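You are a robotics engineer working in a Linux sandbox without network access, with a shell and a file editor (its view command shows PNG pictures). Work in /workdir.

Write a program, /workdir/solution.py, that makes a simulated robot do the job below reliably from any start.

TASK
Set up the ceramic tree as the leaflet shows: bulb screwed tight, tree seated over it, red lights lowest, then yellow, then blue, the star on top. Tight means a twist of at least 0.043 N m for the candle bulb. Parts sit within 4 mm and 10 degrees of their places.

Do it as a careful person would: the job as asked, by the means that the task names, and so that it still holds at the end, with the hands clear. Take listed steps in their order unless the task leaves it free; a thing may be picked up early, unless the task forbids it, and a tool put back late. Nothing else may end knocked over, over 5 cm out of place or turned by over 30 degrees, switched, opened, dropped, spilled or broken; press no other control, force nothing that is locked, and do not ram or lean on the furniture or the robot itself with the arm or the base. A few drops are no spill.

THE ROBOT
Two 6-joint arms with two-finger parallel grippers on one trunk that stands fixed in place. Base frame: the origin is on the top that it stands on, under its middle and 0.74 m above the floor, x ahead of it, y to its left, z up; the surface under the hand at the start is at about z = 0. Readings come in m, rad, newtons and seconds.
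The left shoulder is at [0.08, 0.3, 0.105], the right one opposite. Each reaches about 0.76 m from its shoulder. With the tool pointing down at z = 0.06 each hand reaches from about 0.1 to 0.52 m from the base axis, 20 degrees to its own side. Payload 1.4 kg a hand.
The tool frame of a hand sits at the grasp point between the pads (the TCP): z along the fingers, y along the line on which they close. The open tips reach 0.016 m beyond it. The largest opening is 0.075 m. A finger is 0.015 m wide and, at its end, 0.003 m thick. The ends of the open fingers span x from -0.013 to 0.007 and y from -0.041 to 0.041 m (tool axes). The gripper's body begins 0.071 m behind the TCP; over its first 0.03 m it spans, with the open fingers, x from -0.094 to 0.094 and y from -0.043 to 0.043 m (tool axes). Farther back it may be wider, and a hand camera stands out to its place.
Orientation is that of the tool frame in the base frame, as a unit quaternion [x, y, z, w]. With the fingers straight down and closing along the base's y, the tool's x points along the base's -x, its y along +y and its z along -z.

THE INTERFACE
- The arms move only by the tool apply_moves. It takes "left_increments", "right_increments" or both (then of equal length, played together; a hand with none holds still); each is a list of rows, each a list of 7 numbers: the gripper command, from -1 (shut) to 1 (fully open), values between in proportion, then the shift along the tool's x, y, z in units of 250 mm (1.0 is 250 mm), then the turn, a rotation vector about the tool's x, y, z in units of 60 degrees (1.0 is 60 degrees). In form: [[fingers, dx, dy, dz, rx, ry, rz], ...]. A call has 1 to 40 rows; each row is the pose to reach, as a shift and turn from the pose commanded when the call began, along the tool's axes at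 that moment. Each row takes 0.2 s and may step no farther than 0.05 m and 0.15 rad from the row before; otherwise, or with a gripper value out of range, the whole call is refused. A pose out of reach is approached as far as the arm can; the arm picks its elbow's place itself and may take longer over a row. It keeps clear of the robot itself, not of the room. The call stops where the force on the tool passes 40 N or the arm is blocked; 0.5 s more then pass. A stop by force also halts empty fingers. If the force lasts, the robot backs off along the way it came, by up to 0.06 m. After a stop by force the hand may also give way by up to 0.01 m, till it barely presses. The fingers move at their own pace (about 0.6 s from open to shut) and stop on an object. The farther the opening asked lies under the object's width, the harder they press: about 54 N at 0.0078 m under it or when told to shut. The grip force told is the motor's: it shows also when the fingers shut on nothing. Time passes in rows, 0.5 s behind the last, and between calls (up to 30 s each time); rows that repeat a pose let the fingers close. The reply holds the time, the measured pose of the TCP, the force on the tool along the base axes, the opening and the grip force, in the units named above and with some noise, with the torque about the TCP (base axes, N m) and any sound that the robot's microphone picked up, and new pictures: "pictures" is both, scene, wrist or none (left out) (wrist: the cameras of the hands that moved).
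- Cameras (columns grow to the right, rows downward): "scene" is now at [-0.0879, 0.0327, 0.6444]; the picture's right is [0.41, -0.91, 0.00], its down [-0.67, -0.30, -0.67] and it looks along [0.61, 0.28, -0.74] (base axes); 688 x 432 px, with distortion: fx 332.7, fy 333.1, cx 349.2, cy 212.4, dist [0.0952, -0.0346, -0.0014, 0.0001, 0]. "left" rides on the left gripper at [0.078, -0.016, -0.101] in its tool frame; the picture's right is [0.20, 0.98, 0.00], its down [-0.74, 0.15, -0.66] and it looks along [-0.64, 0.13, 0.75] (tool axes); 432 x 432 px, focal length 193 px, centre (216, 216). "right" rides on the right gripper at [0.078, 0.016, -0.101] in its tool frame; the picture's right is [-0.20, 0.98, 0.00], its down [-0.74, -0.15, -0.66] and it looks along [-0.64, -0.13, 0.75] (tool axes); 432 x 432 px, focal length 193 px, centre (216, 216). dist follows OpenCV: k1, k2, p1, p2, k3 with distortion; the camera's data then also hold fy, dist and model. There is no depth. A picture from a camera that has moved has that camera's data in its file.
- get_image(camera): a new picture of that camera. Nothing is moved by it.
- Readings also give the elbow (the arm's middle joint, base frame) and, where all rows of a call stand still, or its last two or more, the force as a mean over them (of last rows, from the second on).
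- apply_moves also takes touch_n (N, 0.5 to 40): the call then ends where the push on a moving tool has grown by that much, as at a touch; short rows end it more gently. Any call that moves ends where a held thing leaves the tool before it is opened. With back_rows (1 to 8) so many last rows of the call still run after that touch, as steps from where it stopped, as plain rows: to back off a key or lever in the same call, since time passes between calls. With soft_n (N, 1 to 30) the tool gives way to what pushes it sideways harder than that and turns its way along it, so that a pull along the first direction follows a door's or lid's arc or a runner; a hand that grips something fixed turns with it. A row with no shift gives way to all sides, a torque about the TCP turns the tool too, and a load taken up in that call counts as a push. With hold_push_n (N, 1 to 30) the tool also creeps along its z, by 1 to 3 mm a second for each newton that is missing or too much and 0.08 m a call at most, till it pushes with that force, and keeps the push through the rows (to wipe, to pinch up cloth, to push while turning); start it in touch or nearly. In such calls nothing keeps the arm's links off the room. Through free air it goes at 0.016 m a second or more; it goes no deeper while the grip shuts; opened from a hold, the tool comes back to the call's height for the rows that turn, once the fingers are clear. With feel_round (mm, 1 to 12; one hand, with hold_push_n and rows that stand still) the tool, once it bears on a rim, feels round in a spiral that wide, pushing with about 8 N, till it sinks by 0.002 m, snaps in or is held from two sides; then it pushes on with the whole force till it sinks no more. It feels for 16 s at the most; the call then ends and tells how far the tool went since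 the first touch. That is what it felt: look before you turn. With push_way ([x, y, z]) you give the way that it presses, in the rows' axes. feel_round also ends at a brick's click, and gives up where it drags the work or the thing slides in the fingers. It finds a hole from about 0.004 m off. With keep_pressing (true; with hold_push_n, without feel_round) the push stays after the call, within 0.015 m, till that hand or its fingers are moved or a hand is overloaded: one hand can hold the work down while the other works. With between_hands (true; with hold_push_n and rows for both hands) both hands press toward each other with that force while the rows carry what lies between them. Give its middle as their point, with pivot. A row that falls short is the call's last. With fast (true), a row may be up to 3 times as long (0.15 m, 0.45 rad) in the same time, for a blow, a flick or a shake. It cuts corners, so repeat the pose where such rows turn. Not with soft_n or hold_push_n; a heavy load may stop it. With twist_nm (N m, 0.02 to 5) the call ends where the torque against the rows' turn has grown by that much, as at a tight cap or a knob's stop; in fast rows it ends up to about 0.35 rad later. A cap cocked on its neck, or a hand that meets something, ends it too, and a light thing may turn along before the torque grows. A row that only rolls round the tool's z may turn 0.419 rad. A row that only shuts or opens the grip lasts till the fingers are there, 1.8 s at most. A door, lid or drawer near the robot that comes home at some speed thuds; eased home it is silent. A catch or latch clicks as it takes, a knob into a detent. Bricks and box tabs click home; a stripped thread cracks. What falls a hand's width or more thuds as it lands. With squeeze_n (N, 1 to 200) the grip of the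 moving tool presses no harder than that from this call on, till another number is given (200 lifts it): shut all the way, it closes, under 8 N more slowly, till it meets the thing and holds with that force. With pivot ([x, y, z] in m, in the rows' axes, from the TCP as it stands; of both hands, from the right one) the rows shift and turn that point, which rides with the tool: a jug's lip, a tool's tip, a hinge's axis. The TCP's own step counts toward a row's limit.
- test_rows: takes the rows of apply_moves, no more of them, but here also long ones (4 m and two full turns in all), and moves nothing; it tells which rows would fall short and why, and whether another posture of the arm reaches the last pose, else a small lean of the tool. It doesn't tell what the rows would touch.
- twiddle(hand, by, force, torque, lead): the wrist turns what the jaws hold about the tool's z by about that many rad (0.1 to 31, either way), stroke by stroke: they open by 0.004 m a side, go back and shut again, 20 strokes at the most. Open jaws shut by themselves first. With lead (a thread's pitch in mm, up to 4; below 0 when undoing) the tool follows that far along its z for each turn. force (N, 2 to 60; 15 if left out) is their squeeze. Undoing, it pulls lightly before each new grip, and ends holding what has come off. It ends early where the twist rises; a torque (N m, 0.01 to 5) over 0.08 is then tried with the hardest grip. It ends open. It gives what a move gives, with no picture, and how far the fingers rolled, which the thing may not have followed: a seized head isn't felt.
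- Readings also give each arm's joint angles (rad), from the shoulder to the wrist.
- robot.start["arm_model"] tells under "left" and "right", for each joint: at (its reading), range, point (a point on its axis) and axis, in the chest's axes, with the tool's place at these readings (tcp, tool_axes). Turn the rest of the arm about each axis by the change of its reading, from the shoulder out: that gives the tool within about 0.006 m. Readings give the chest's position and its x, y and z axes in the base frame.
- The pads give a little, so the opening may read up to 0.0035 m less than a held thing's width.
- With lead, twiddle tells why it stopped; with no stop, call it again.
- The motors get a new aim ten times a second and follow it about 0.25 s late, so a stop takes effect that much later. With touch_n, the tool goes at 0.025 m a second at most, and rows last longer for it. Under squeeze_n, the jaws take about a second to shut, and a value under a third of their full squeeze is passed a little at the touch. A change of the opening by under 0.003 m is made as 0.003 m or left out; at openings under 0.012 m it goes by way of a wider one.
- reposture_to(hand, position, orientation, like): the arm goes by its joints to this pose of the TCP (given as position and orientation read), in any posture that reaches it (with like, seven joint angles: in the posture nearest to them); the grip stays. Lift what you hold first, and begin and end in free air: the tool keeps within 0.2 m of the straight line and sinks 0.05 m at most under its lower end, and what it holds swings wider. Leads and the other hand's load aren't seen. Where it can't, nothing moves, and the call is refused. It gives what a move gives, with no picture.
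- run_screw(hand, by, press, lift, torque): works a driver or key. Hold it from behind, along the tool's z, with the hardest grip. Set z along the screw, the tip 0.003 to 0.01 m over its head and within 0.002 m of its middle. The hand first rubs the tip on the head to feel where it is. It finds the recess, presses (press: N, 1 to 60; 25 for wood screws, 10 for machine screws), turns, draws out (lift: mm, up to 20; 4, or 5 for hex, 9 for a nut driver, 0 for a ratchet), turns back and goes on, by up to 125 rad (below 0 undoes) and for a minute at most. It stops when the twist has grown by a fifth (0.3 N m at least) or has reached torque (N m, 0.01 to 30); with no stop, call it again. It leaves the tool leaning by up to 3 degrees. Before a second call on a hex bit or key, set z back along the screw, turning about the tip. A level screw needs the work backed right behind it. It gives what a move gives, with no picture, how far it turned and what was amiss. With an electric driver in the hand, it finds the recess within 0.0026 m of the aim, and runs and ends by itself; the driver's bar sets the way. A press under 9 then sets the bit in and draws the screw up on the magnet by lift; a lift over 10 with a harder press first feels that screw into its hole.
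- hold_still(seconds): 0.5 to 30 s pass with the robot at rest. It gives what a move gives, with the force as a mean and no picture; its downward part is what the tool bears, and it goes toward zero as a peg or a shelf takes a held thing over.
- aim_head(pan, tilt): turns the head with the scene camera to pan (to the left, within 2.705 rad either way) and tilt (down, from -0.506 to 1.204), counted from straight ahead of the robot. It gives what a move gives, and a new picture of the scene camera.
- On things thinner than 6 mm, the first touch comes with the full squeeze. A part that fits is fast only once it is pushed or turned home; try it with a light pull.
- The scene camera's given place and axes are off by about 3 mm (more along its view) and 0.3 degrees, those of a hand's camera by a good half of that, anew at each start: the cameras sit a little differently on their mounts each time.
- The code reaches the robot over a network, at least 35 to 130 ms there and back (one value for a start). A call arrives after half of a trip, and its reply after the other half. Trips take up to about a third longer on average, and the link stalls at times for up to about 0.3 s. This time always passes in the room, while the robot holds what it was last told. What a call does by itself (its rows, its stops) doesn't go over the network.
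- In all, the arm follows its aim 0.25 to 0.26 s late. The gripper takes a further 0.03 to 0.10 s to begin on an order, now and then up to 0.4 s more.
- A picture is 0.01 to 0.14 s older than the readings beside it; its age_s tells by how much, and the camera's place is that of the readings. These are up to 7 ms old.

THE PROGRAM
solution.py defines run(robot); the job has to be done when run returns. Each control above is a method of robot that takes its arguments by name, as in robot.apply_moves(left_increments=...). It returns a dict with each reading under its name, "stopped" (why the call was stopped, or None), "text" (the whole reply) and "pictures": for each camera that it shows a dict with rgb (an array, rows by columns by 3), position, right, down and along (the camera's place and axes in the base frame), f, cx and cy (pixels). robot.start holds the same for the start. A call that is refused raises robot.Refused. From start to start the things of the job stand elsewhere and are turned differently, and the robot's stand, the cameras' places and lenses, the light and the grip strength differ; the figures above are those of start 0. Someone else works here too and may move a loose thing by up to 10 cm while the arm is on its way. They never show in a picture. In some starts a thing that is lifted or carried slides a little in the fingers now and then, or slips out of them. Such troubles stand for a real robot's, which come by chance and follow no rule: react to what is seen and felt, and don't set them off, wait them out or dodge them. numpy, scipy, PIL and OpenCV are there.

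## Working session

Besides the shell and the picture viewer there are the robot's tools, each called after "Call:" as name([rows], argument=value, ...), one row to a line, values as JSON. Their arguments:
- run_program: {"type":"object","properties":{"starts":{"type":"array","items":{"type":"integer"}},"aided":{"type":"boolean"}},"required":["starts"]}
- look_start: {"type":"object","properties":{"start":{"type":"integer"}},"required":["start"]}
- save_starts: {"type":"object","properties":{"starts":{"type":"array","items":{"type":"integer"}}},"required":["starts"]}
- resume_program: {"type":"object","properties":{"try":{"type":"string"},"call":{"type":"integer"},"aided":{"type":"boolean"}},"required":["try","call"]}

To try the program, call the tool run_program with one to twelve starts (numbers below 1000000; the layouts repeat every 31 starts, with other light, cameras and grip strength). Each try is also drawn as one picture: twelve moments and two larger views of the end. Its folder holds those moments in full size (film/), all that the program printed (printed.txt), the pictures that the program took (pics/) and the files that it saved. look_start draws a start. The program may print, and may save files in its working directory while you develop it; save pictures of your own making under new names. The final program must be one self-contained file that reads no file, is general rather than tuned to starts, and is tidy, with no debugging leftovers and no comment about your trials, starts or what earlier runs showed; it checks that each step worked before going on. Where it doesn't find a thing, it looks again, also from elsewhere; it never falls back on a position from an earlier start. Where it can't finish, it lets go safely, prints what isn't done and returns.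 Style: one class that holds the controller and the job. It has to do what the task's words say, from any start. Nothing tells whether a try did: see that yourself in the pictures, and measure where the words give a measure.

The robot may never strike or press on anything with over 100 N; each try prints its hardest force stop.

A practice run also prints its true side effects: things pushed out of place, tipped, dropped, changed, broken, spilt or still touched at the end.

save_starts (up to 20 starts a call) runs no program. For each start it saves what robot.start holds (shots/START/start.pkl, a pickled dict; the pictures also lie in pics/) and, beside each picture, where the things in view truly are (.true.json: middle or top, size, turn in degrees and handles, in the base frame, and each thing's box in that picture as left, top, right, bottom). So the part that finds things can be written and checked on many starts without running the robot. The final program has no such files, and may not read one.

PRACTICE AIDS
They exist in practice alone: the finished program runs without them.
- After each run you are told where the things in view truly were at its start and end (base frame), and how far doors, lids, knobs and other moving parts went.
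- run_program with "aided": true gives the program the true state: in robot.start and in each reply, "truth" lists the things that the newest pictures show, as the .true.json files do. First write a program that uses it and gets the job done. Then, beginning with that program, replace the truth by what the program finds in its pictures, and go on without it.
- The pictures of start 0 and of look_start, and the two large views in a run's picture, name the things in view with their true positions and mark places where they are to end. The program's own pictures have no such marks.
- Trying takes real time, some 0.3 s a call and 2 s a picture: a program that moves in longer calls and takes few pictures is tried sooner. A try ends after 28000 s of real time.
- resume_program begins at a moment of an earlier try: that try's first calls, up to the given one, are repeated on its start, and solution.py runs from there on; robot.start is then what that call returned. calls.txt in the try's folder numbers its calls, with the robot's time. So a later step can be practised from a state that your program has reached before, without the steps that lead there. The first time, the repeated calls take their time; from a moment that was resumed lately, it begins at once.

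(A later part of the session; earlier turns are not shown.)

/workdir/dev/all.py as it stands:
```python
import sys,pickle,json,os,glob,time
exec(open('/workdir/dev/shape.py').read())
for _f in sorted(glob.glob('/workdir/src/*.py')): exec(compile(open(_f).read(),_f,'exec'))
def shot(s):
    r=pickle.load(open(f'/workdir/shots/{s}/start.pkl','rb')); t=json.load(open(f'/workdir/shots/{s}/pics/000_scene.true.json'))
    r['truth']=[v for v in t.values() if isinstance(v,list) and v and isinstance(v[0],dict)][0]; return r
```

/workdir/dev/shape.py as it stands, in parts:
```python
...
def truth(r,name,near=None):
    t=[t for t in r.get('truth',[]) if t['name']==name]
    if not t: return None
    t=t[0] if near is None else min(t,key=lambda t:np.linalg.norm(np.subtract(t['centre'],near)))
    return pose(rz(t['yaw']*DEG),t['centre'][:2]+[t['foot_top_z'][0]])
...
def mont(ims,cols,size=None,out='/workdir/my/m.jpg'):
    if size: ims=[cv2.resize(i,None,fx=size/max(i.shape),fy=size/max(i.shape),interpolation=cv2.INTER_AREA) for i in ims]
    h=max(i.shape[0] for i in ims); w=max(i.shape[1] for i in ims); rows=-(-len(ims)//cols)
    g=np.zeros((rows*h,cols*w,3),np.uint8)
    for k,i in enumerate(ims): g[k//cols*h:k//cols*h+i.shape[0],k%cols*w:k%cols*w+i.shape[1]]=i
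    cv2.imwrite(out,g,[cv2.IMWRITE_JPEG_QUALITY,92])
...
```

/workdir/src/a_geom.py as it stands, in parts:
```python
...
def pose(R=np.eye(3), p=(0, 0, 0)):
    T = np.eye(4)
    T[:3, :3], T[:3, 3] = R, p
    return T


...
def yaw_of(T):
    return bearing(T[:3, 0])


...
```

View /workdir/my/m.jpg

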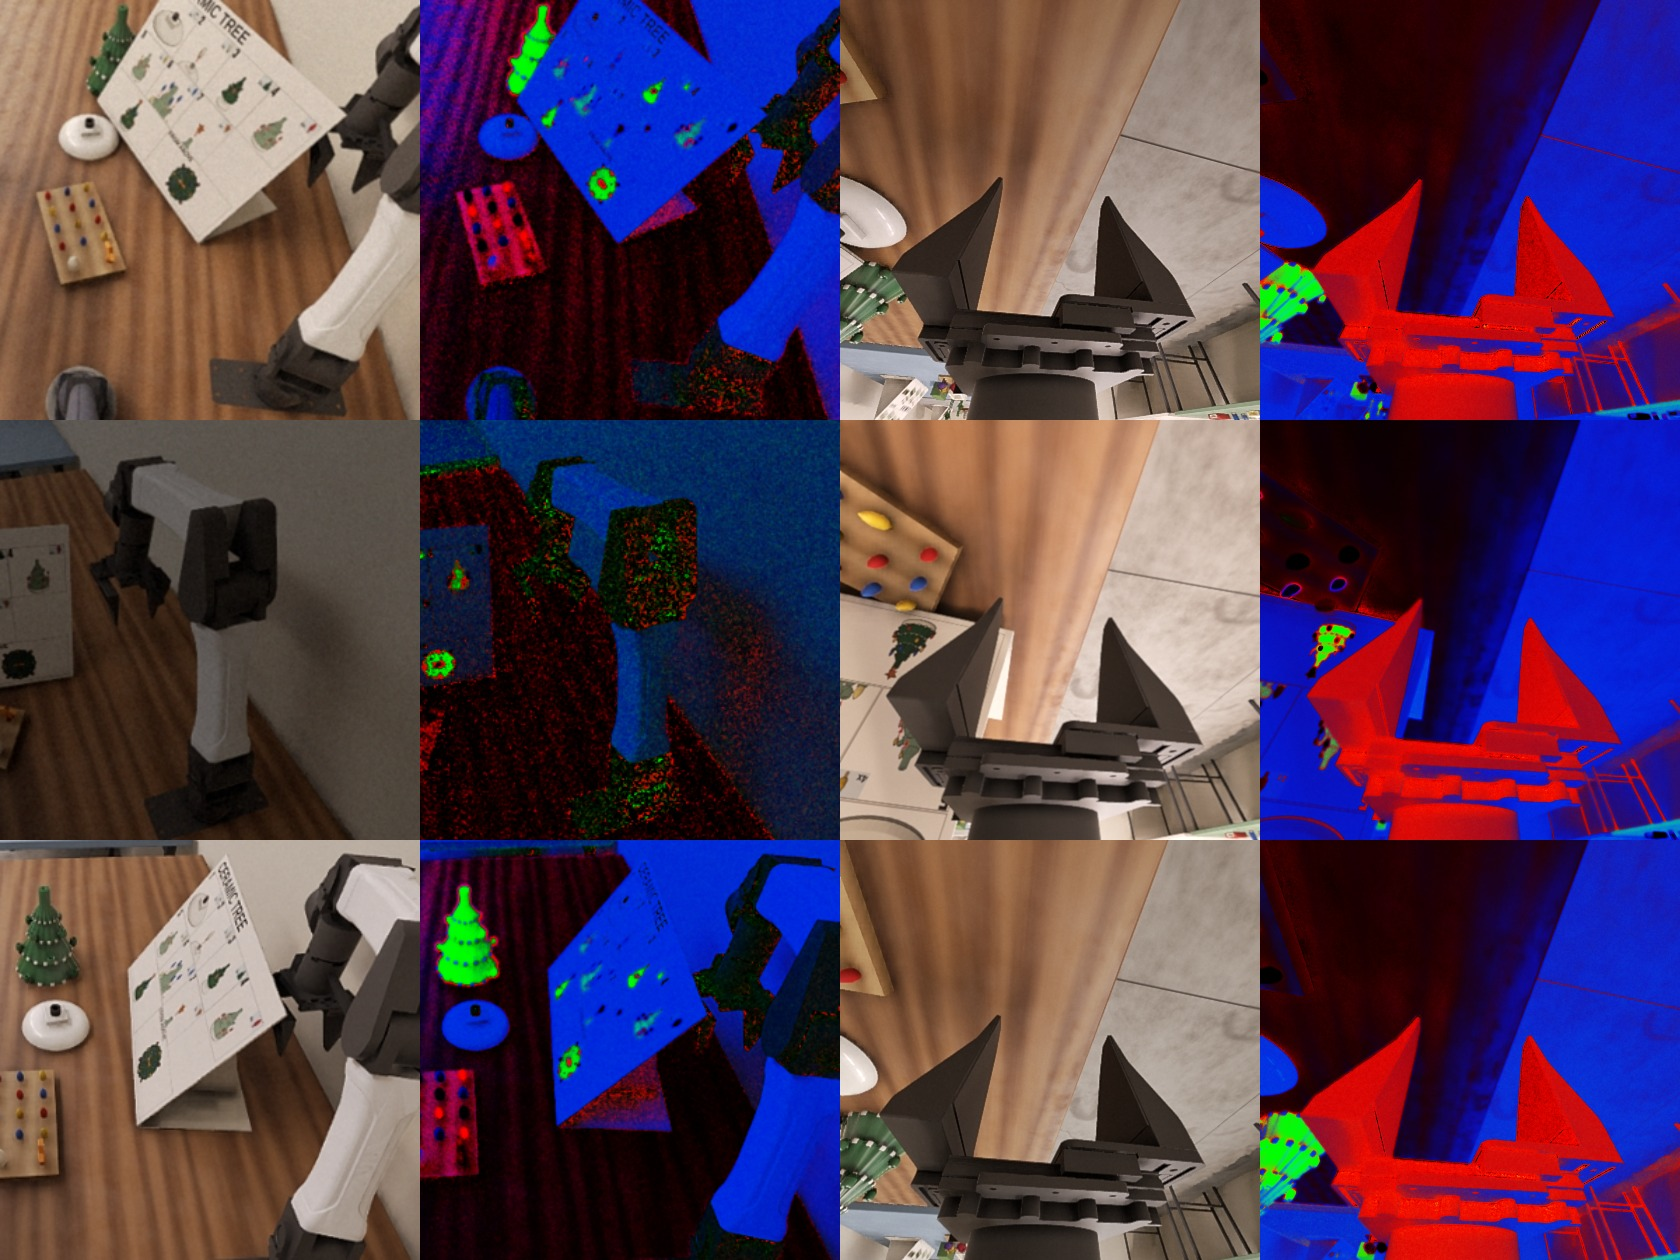

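```bash
cd /workdir; cat > /tmp/b.py <<'E'
exec(open('/workdir/dev/all.py').read())
ims=[]
for s in range(31):
    if s==26: continue
    r=shot(s); b=truth(r,'tree star'); B=b@pose(p=[-.08,-.035,-.006])
    print(s,[(t['name'][:12],t['centre'][:2],t['yaw'],t['tilt']) for t in r['truth'] if t['name'] not in ('peg light','tree star','candle bulb')],B[:2,3],round(yaw_of(B)/DEG),int(np.median(r['pictures']['scene']['rgb'][...,1])),int(np.median(r['pictures']['left']['rgb'][:250,:,1])))
mont([(255*(shot(s)['pictures']['scene']['rgb'][...,::-1]/255)**0.7).astype(np.uint8) for s in (13,19,22,7)],2)
E
python /tmp/b.py
```

```text
0 [('tree foot', [0.579, 0.053], 175.0, 0), ('glazed tree', [0.783, 0.114], 148.0, 0)] [0.35 0.12] -159 120 134
1 [('tree foot', [0.558, 0.019], 175.0, 0), ('glazed tree', [0.755, 0.047], 169.0, 0)] [ 0.34 -0.04] 166 111 107
2 [('tree foot', [0.567, -0.002], 178.0, 0), ('glazed tree', [0.791, 0.077], 162.0, 0)] [0.34 0.03] -158 107 113
3 [('tree foot', [0.569, 0.051], -172.0, 0), ('glazed tree', [0.778, 0.101], 172.0, 0)] [0.36 0.08] -168 111 114
4 [('tree foot', [0.584, 0.047], 170.0, 0), ('glazed tree', [0.769, 0.043], -169.0, 0)] [0.33 0.07] -163 113 127
5 [('tree foot', [0.57, 0.079], -167.0, 0), ('glazed tree', [0.768, 0.034], 156.0, 0)] [ 0.33 -0.03] -176 123 107
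6 [('tree foot', [0.58, 0.016], -165.0, 0), ('glazed tree', [0.76, 0.058], 173.0, 0)] [0.33 0.01] 141 127 148
7 [('tree foot', [0.565, -0.011], -167.0, 0), ('glazed tree', [0.753, -0.024], -158.0, 0)] [0.35 0.13] 180 124 122
8 [('tree foot', [0.563, -0.011], -172.0, 0), ('glazed tree', [0.762, 0.0], -173.0, 0)] [0.33 0.06] -180 113 120
9 [('tree foot', [0.576, 0.068], 177.0, 0), ('glazed tree', [0.777, -0.009], -171.0, 0)] [0.33 0.05] -164 136 120
10 [('tree foot', [0.584, 0.011], -172.0, 0), ('glazed tree', [0.761, -0.002], 176.0, 0)] [0.33 0.08] -176 141 141
11 [('tree foot', [0.572, 0.062], 175.0, 0), ('glazed tree', [0.757, 0.077], -156.0, 0)] [0.32 0.08] 176 130 111
12 [('tree foot', [0.576, 0.016], -170.0, 0), ('glazed tree', [0.778, -0.005], -160.0, 0)] [0.35 0.02] 141 148 112
13 [('tree foot', [0.57, 0.029], -167.0, 0), ('glazed tree', [0.776, -0.023], -178.0, 0)] [0.31 0.03] -160 130 113
14 [('tree foot', [0.572, 0.062], -168.0, 0), ('glazed tree', [0.757, -0.033], 173.0, 0)] [0.35 0.01] 174 143 125
15 [('tree foot', [0.57, -0.007], -164.0, 0), ('glazed tree', [0.766, 0.081], 179.0, 0)] [0.33 0.03] -162 138 129
16 [('tree foot', [0.567, 0.047], -168.0, 0), ('glazed tree', [0.75, 0.086], 174.0, 0)] [ 0.32 -0.04] 168 110 119
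17 [('tree foot', [0.568, -0.014], -172.0, 0), ('glazed tree', [0.766, 0.03], -163.0, 0)] [0.33 0.  ] 153 118 129
18 [('tree foot', [0.574, 0.042], 179.0, 0), ('glazed tree', [0.754, 0.122], 176.0, 0)] [0.34 0.16] -167 115 119
19 [('tree foot', [0.592, 0.029], -178.0, 0), ('glazed tree', [0.764, 0.024], 177.0, 0)] [0.32 0.07] -125 65 151
20 [('tree foot', [0.569, -0.007], 170.0, 0), ('glazed tree', [0.753, 0.098], -179.0, 0)] [0.34 0.11] -179 112 130
21 [('tree foot', [0.577, 0.03], 172.0, 0), ('glazed tree', [0.77, -0.037], -173.0, 0)] [0.35 0.1 ] -162 122 123
22 [('tree foot', [0.574, 0.051], -155.0, 0), ('glazed tree', [0.779, -0.056], -178.0, 0)] [0.32 0.03] 164 124 132
23 [('tree foot', [0.587, 0.06], -179.0, 0), ('glazed tree', [0.765, 0.054], 175.0, 0)] [0.36 0.06] 174 109 110
24 [('tree foot', [0.572, 0.004], 160.0, 0), ('glazed tree', [0.768, -0.001], -161.0, 0)] [0.33 0.03] -179 137 127
25 [('tree foot', [0.583, 0.028], -174.0, 0), ('glazed tree', [0.75, -0.051], 175.0, 0)] [ 0.34 -0.02] 155 125 125
27 [('tree foot', [0.578, 0.005], 159.0, 0), ('glazed tree', [0.764, 0.077], 167.0, 0)] [0.34 0.  ] 180 130 124
28 [('tree foot', [0.571, 0.007], -179.0, 0), ('glazed tree', [0.762, 0.091], -152.0, 0)] [ 0.33 -0.02] -159 112 117
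29 [('tree foot', [0.593, 0.071], 178.0, 0), ('glazed tree', [0.756, 0.096], -178.0, 0)] [0.32 0.06] -172 121 118
30 [('tree foot', [0.553, 0.001], -177.0, 0), ('glazed tree', [0.739, -0.02], -144.0, 0)] [ 0.35 -0.04] 180 137 115
```

View /workdir/my/m.jpg

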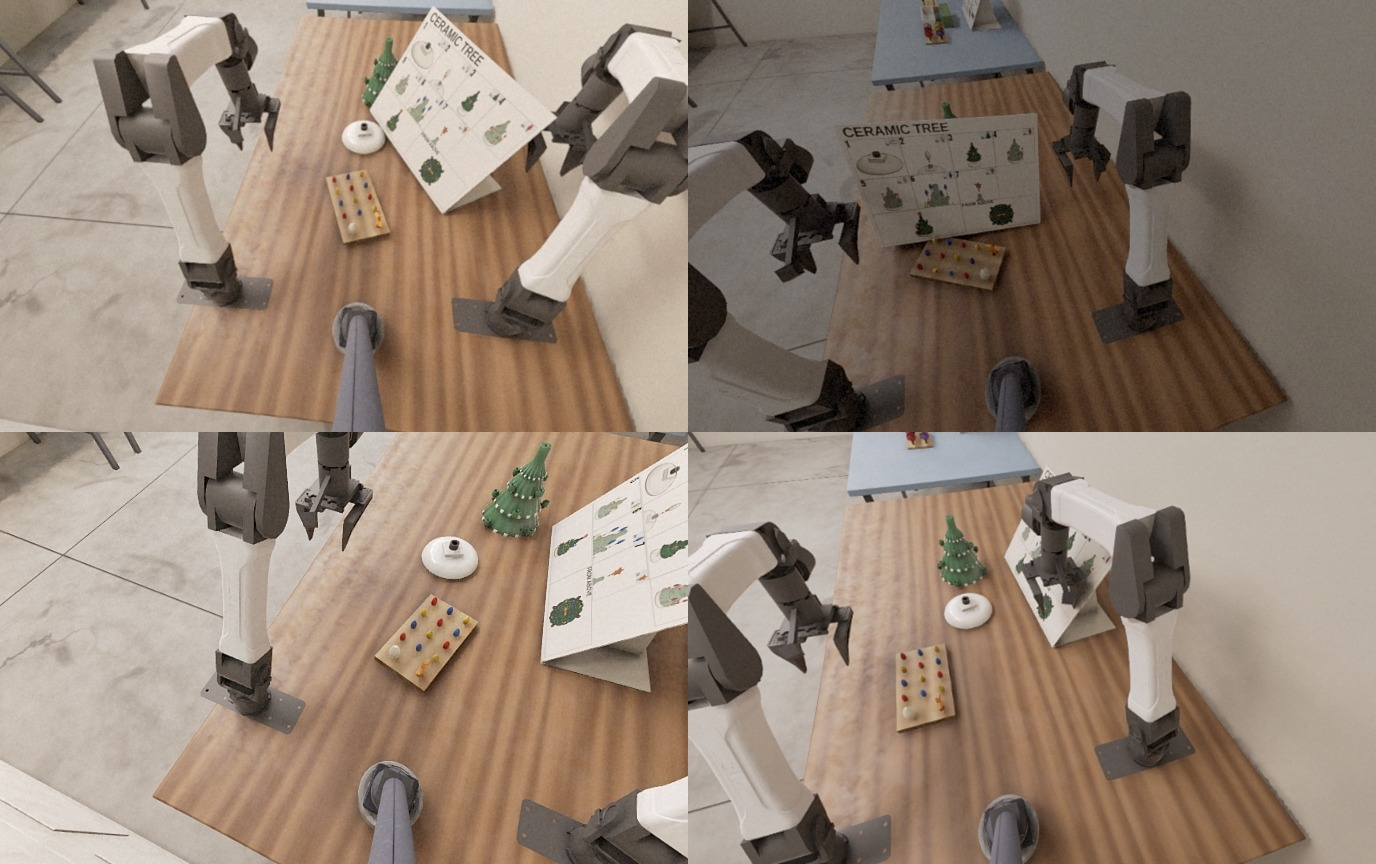

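```bash
cd /workdir; ls; ls src dev runs; wc -l src/*.py dev/*.py; cat src/a_geom.py src/b_mesh.py
```

```text
dev
my
pics
runs
shots
solution.py
src
start0
dev:
all.py
base.py
cal1.py
cal2.py
cal3.py
ex1.py
ex2.py
ex2r.py
ex3r.py
ex4.py
ex4r.py
ex5r.py
ex6r.py
ex7r.py
ex8r.py
ex9r.py
f1.py
f2.py
f3.py
kin.py
lm.py
mont.py
sect.py
shape.py

runs:
003_start8
004_start8
005_start8
006_start11
006_start8
007_start8
008_start8
009_start8
010_start8
011_start8
012_start8
013_start8

src:
a_geom.py
b_mesh.py
c_shapes.py
d_vision.py
  195 src/a_geom.py
   59 src/b_mesh.py
  150 src/c_shapes.py
  236 src/d_vision.py
    6 dev/all.py
   95 dev/base.py
   48 dev/cal1.py
   34 dev/cal2.py
   18 dev/cal3.py
   13 dev/ex1.py
   17 dev/ex2.py
   15 dev/ex2r.py
   29 dev/ex3r.py
   20 dev/ex4.py
   29 dev/ex4r.py
   37 dev/ex5r.py
   33 dev/ex6r.py
   27 dev/ex7r.py
   19 dev/ex8r.py
   40 dev/ex9r.py
   29 dev/f1.py
   49 dev/f2.py
   52 dev/f3.py
   54 dev/kin.py
   17 dev/lm.py
   15 dev/mont.py
   17 dev/sect.py
   94 dev/shape.py
 1447 total
"""Sets up the ceramic tree: bulb, tree, red, yellow and blue lights, star.

The left arm does all the work. The things are found by fitting meshes to the edges in the
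pictures; a Kalman filter turns these fits into the places of the things and into the errors of
the arm's own readings. Lengths are in metres, except for the shapes, which are in millimetres.
"""
import itertools
import math
from types import SimpleNamespace

import cv2
import numpy as np
from scipy.spatial.transform import Rotation

MM = 0.001
DEG = math.pi / 180
UP = np.array([0.0, 0.0, 1.0])


# ---------------------------------------------------------------- poses

def unit(v):
    return np.asarray(v, float) / np.linalg.norm(v)


def rot(v):
    return cv2.Rodrigues(np.array(v, float).reshape(3, 1))[0]


def rotvec(R):
    return Rotation.from_matrix(R).as_rotvec()


def rx(a):
    c, s = math.cos(a), math.sin(a)
    return np.array([[1, 0, 0], [0, c, -s], [0, s, c]])


def ry(a):
    c, s = math.cos(a), math.sin(a)
    return np.array([[c, 0, s], [0, 1, 0], [-s, 0, c]])


def rz(a):
    c, s = math.cos(a), math.sin(a)
    return np.array([[c, -s, 0], [s, c, 0], [0, 0, 1]])


def pose(R=np.eye(3), p=(0, 0, 0)):
    T = np.eye(4)
    T[:3, :3], T[:3, 3] = R, p
    return T


def inv(T):
    return pose(T[:3, :3].T, -T[:3, :3].T @ T[:3, 3])


def apply(T, points):
    return np.asarray(points, float) @ T[:3, :3].T + T[:3, 3]


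def shifted(T, shift):
    return pose(T[:3, :3], T[:3, 3] + shift)


def twist(v):
    """The pose given by a shift v[:3] and a turn v[3:]."""
    return pose(rot(v[3:]), v[:3])


def between(A, B):
    """The shift and turn, in the axes of A, that lead from A to B."""
    D = inv(A) @ B
    return np.r_[D[:3, 3], rotvec(D[:3, :3])]


def adjoint(T):
    """Carries a small shift and turn from the frame T over to the frame in which T is given."""
    R = T[:3, :3]
    return np.block([[R, np.cross(T[:3, 3], R.T).T], [np.zeros((3, 3)), R]])


def wrap(a, period=2 * math.pi):
    return (a + period / 2) % period - period / 2


def heading(a):
    return np.array([math.cos(a), math.sin(a), 0.0])


def bearing(v):
    return math.atan2(v[1], v[0])


def yaw_of(T):
    return bearing(T[:3, 0])


def tilt_of(T):
    return math.acos(np.clip(T[2, 2], -1, 1))


def level_distance(a, b):
    return math.hypot(a[0] - b[0], a[1] - b[1])


def spread(*sigmas):
    """Covariance of a pose from three shifts in mm and three turns in degrees."""
    return np.diag((np.array(sigmas) * np.repeat([MM, DEG], 3)) ** 2)


# ---------------------------------------------------------------- the left arm

ARM_BASE = np.array([0.06, 0.3, 0.105])
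LINKS = np.array([[0.02, 0, 0], [0, 0, 0.264], [0.245, 0, 0.06], [0.074, 0, 0]])
WRIST_TO_TCP = np.array([0.044, 0, 0.1663])
LEVEL_TOOL = ry(math.pi / 2)
JOINT_RANGE = np.array([[-2.583, 3.019], [-1.536, 2.059], [0.3, 3.054],
                        [-1.536, 1.536], [0.035, 3.107], [-2.059, 2.059]])
JOINT_STIFFNESS = np.array([80, 80, 80, 10, 10, 10])
JOINT_STICKING = np.array([3, 7, 8, 7, 3, 3]) * 1e-3


def aim(point, azimuth, pitch):
    """Tool pose with level jaws that points along the azimuth and down by the pitch."""
    return pose(rz(azimuth) @ ry(pitch) @ LEVEL_TOOL, point)


def link_frames(q):
    """Frames of the six links, each at its joint, and of the tool."""
    frames = [pose(rz(-q[0]), ARM_BASE)]
    turns = ry(q[1]), ry(q[2] - math.pi / 2), ry(q[3]), rz(q[4] - math.pi / 2)
    for R, link in zip(turns, LINKS):
        frames.append(frames[-1] @ pose(R, link))
    frames.append(frames[-1] @ pose(rx(-q[5]) @ LEVEL_TOOL))
    return frames + [frames[-1] @ pose(p=WRIST_TO_TCP)]


def forward(q):
    return link_frames(q)[-1]


def solve(T, margin=0.0):
    """Joint angles for a tool pose; None if it is out of reach or within margin of a limit."""
    wrist = T[:3, 3] - T[:3, :3] @ WRIST_TO_TCP - ARM_BASE
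    yaw = bearing(wrist)
    R = rz(-yaw) @ T[:3, :3]
    side = math.asin(min(1, max(-1, R[1, 2])))
    pitch = math.atan2(-R[2, 2], R[0, 2])
    roll = rz(-side) @ ry(-pitch) @ R @ LEVEL_TOOL.T
    out = math.hypot(*wrist[:2]) - LINKS[0, 0] - LINKS[3, 0] * math.cos(pitch)
    high = wrist[2] + LINKS[3, 0] * math.sin(pitch)
    upper, fore = LINKS[1, 2], math.hypot(LINKS[2, 0], LINKS[2, 2])
    cosine = (out ** 2 + high ** 2 - upper ** 2 - fore ** 2) / (2 * upper * fore)
    if abs(cosine) >= 1:
        return None
    bend = math.acos(cosine)
    shoulder = math.atan2(out, high) - math.atan2(fore * math.sin(bend), upper + fore * cosine)
    elbow = bend + math.atan2(LINKS[2, 2], LINKS[2, 0])
    q = np.array([-yaw, shoulder, elbow, pitch - shoulder - elbow + math.pi / 2,
                  side + math.pi / 2, -math.atan2(roll[2, 1], roll[1, 1])])
    return q if joint_room(q) >= margin else None


def joint_room(q):
    return min((q - JOINT_RANGE[:, 0]).min(), (JOINT_RANGE[:, 1] - q).min())




def give(q, force):
    """How far the command must lie beyond the joints for the TCP to push with this force."""
    frames = link_frames(q)
    axes = [-frames[0][:3, 2], *(T[:3, 1] for T in frames[1:4]),
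            frames[4][:3, 2], -frames[5][:3, 2]]
    torques = [axis @ np.cross(frames[6][:3, 3] - T[:3, 3], force)
               for axis, T in zip(axes, frames)]
    return torques / JOINT_STIFFNESS


def joint_path(corners, pace):
    """Joint angles along straight lines between the corners, about a pace of the tool apart."""
    path = []
    for a, b in zip(corners, corners[1:]):
        tools = [forward(q) for q in np.linspace(a, b, 5)]
        steps = np.array([between(A, B) for A, B in zip(tools, tools[1:])])
        length = 4 * (np.linalg.norm(steps.reshape(4, 2, 3), axis=2) * [1, 0.25]).max()
        path += list(np.linspace(a, b, 2 + int(length / pace))[1:])
    return path


def outward(point):
    """The azimuth in which the arm stretches to reach the point."""
    return bearing(point - ARM_BASE)
# ---------------------------------------------------------------- shapes

OTHER, GREEN, WHITE, DARK, RED, YELLOW, BLUE, ORANGE, WOOD, BRASS, HOLE = range(11)


def loft(rings, colour, creases=False):
    """Mesh through rings of points that run anticlockwise, from the bottom up."""
    rings = np.asarray(rings, float)
    n, m = rings.shape[:2]
    a = np.arange((n - 1) * m).reshape(n - 1, m)
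    b = np.roll(a, -1, 1)
    lower, upper = a, a + a.size
    faces = np.vstack([np.dstack([a, b, b + m]), np.dstack([a, b + m, a + m])]).reshape(-1, 3)
    edges = np.vstack([np.dstack([a, a + m, upper, np.roll(lower, 1, 1)]),
                       np.dstack([a[1:], b[1:], lower[1:], upper[:-1]])]).reshape(-1, 4)
    points = rings.reshape(-1, 3) * MM
    corner = points[faces]
    normal = np.cross(corner[:, 1] - corner[:, 0], corner[:, 2] - corner[:, 0])
    normal /= np.linalg.norm(normal, axis=1, keepdims=True) + 1e-30
    sharp = (normal[edges[:, 2]] * normal[edges[:, 3]]).sum(1) < 0.5
    return SimpleNamespace(points=points, faces=faces, edges=edges, crease=sharp & creases,
                           colour=np.tile(np.broadcast_to(colour, a.shape).ravel(), 2))


def lathe(profile, colour, sides=16):
    """Mesh of revolution from (radius, height) pairs."""
    a = np.arange(sides) * 2 * math.pi / sides
    grow = 2 / (1 + math.cos(math.pi / sides))
    return loft([np.c_[max(r, 0.01) * grow * np.c_[np.cos(a), np.sin(a)], np.full(sides, z)]
                 for r, z in profile], np.reshape(colour, (-1, 1)))


def box_ring(x0, x1, y0, y1, z):
    return [[x0, y0, z], [x1, y0, z], [x1, y1, z], [x0, y1, z]]


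def block(x0, x1, y0, y1, z0, z1, colour, creases=False):
    x, y = (x0 + x1) / 2, (y0 + y1) / 2
    middle, side = (x, x + 0.01, y, y + 0.01), (x0, x1, y0, y1)
    return loft([box_ring(*middle, z0), box_ring(*side, z0), box_ring(*side, z1),
                 box_ring(*middle, z1)], colour, creases)


def placed(mesh, T):
    return SimpleNamespace(**{**vars(mesh), 'points': apply(T, mesh.points)})


def joined(meshes):
    first_point = np.cumsum([0] + [len(m.points) for m in meshes])
    first_face = np.cumsum([0] + [len(m.faces) for m in meshes])
    return SimpleNamespace(
        points=np.vstack([m.points for m in meshes]),
        faces=np.vstack([m.faces + p for m, p in zip(meshes, first_point)]),
        edges=np.vstack([m.edges + [p, p, f, f]
                         for m, p, f in zip(meshes, first_point, first_face)]),
        crease=np.concatenate([m.crease for m in meshes]),
        colour=np.concatenate([m.colour for m in meshes]))
```

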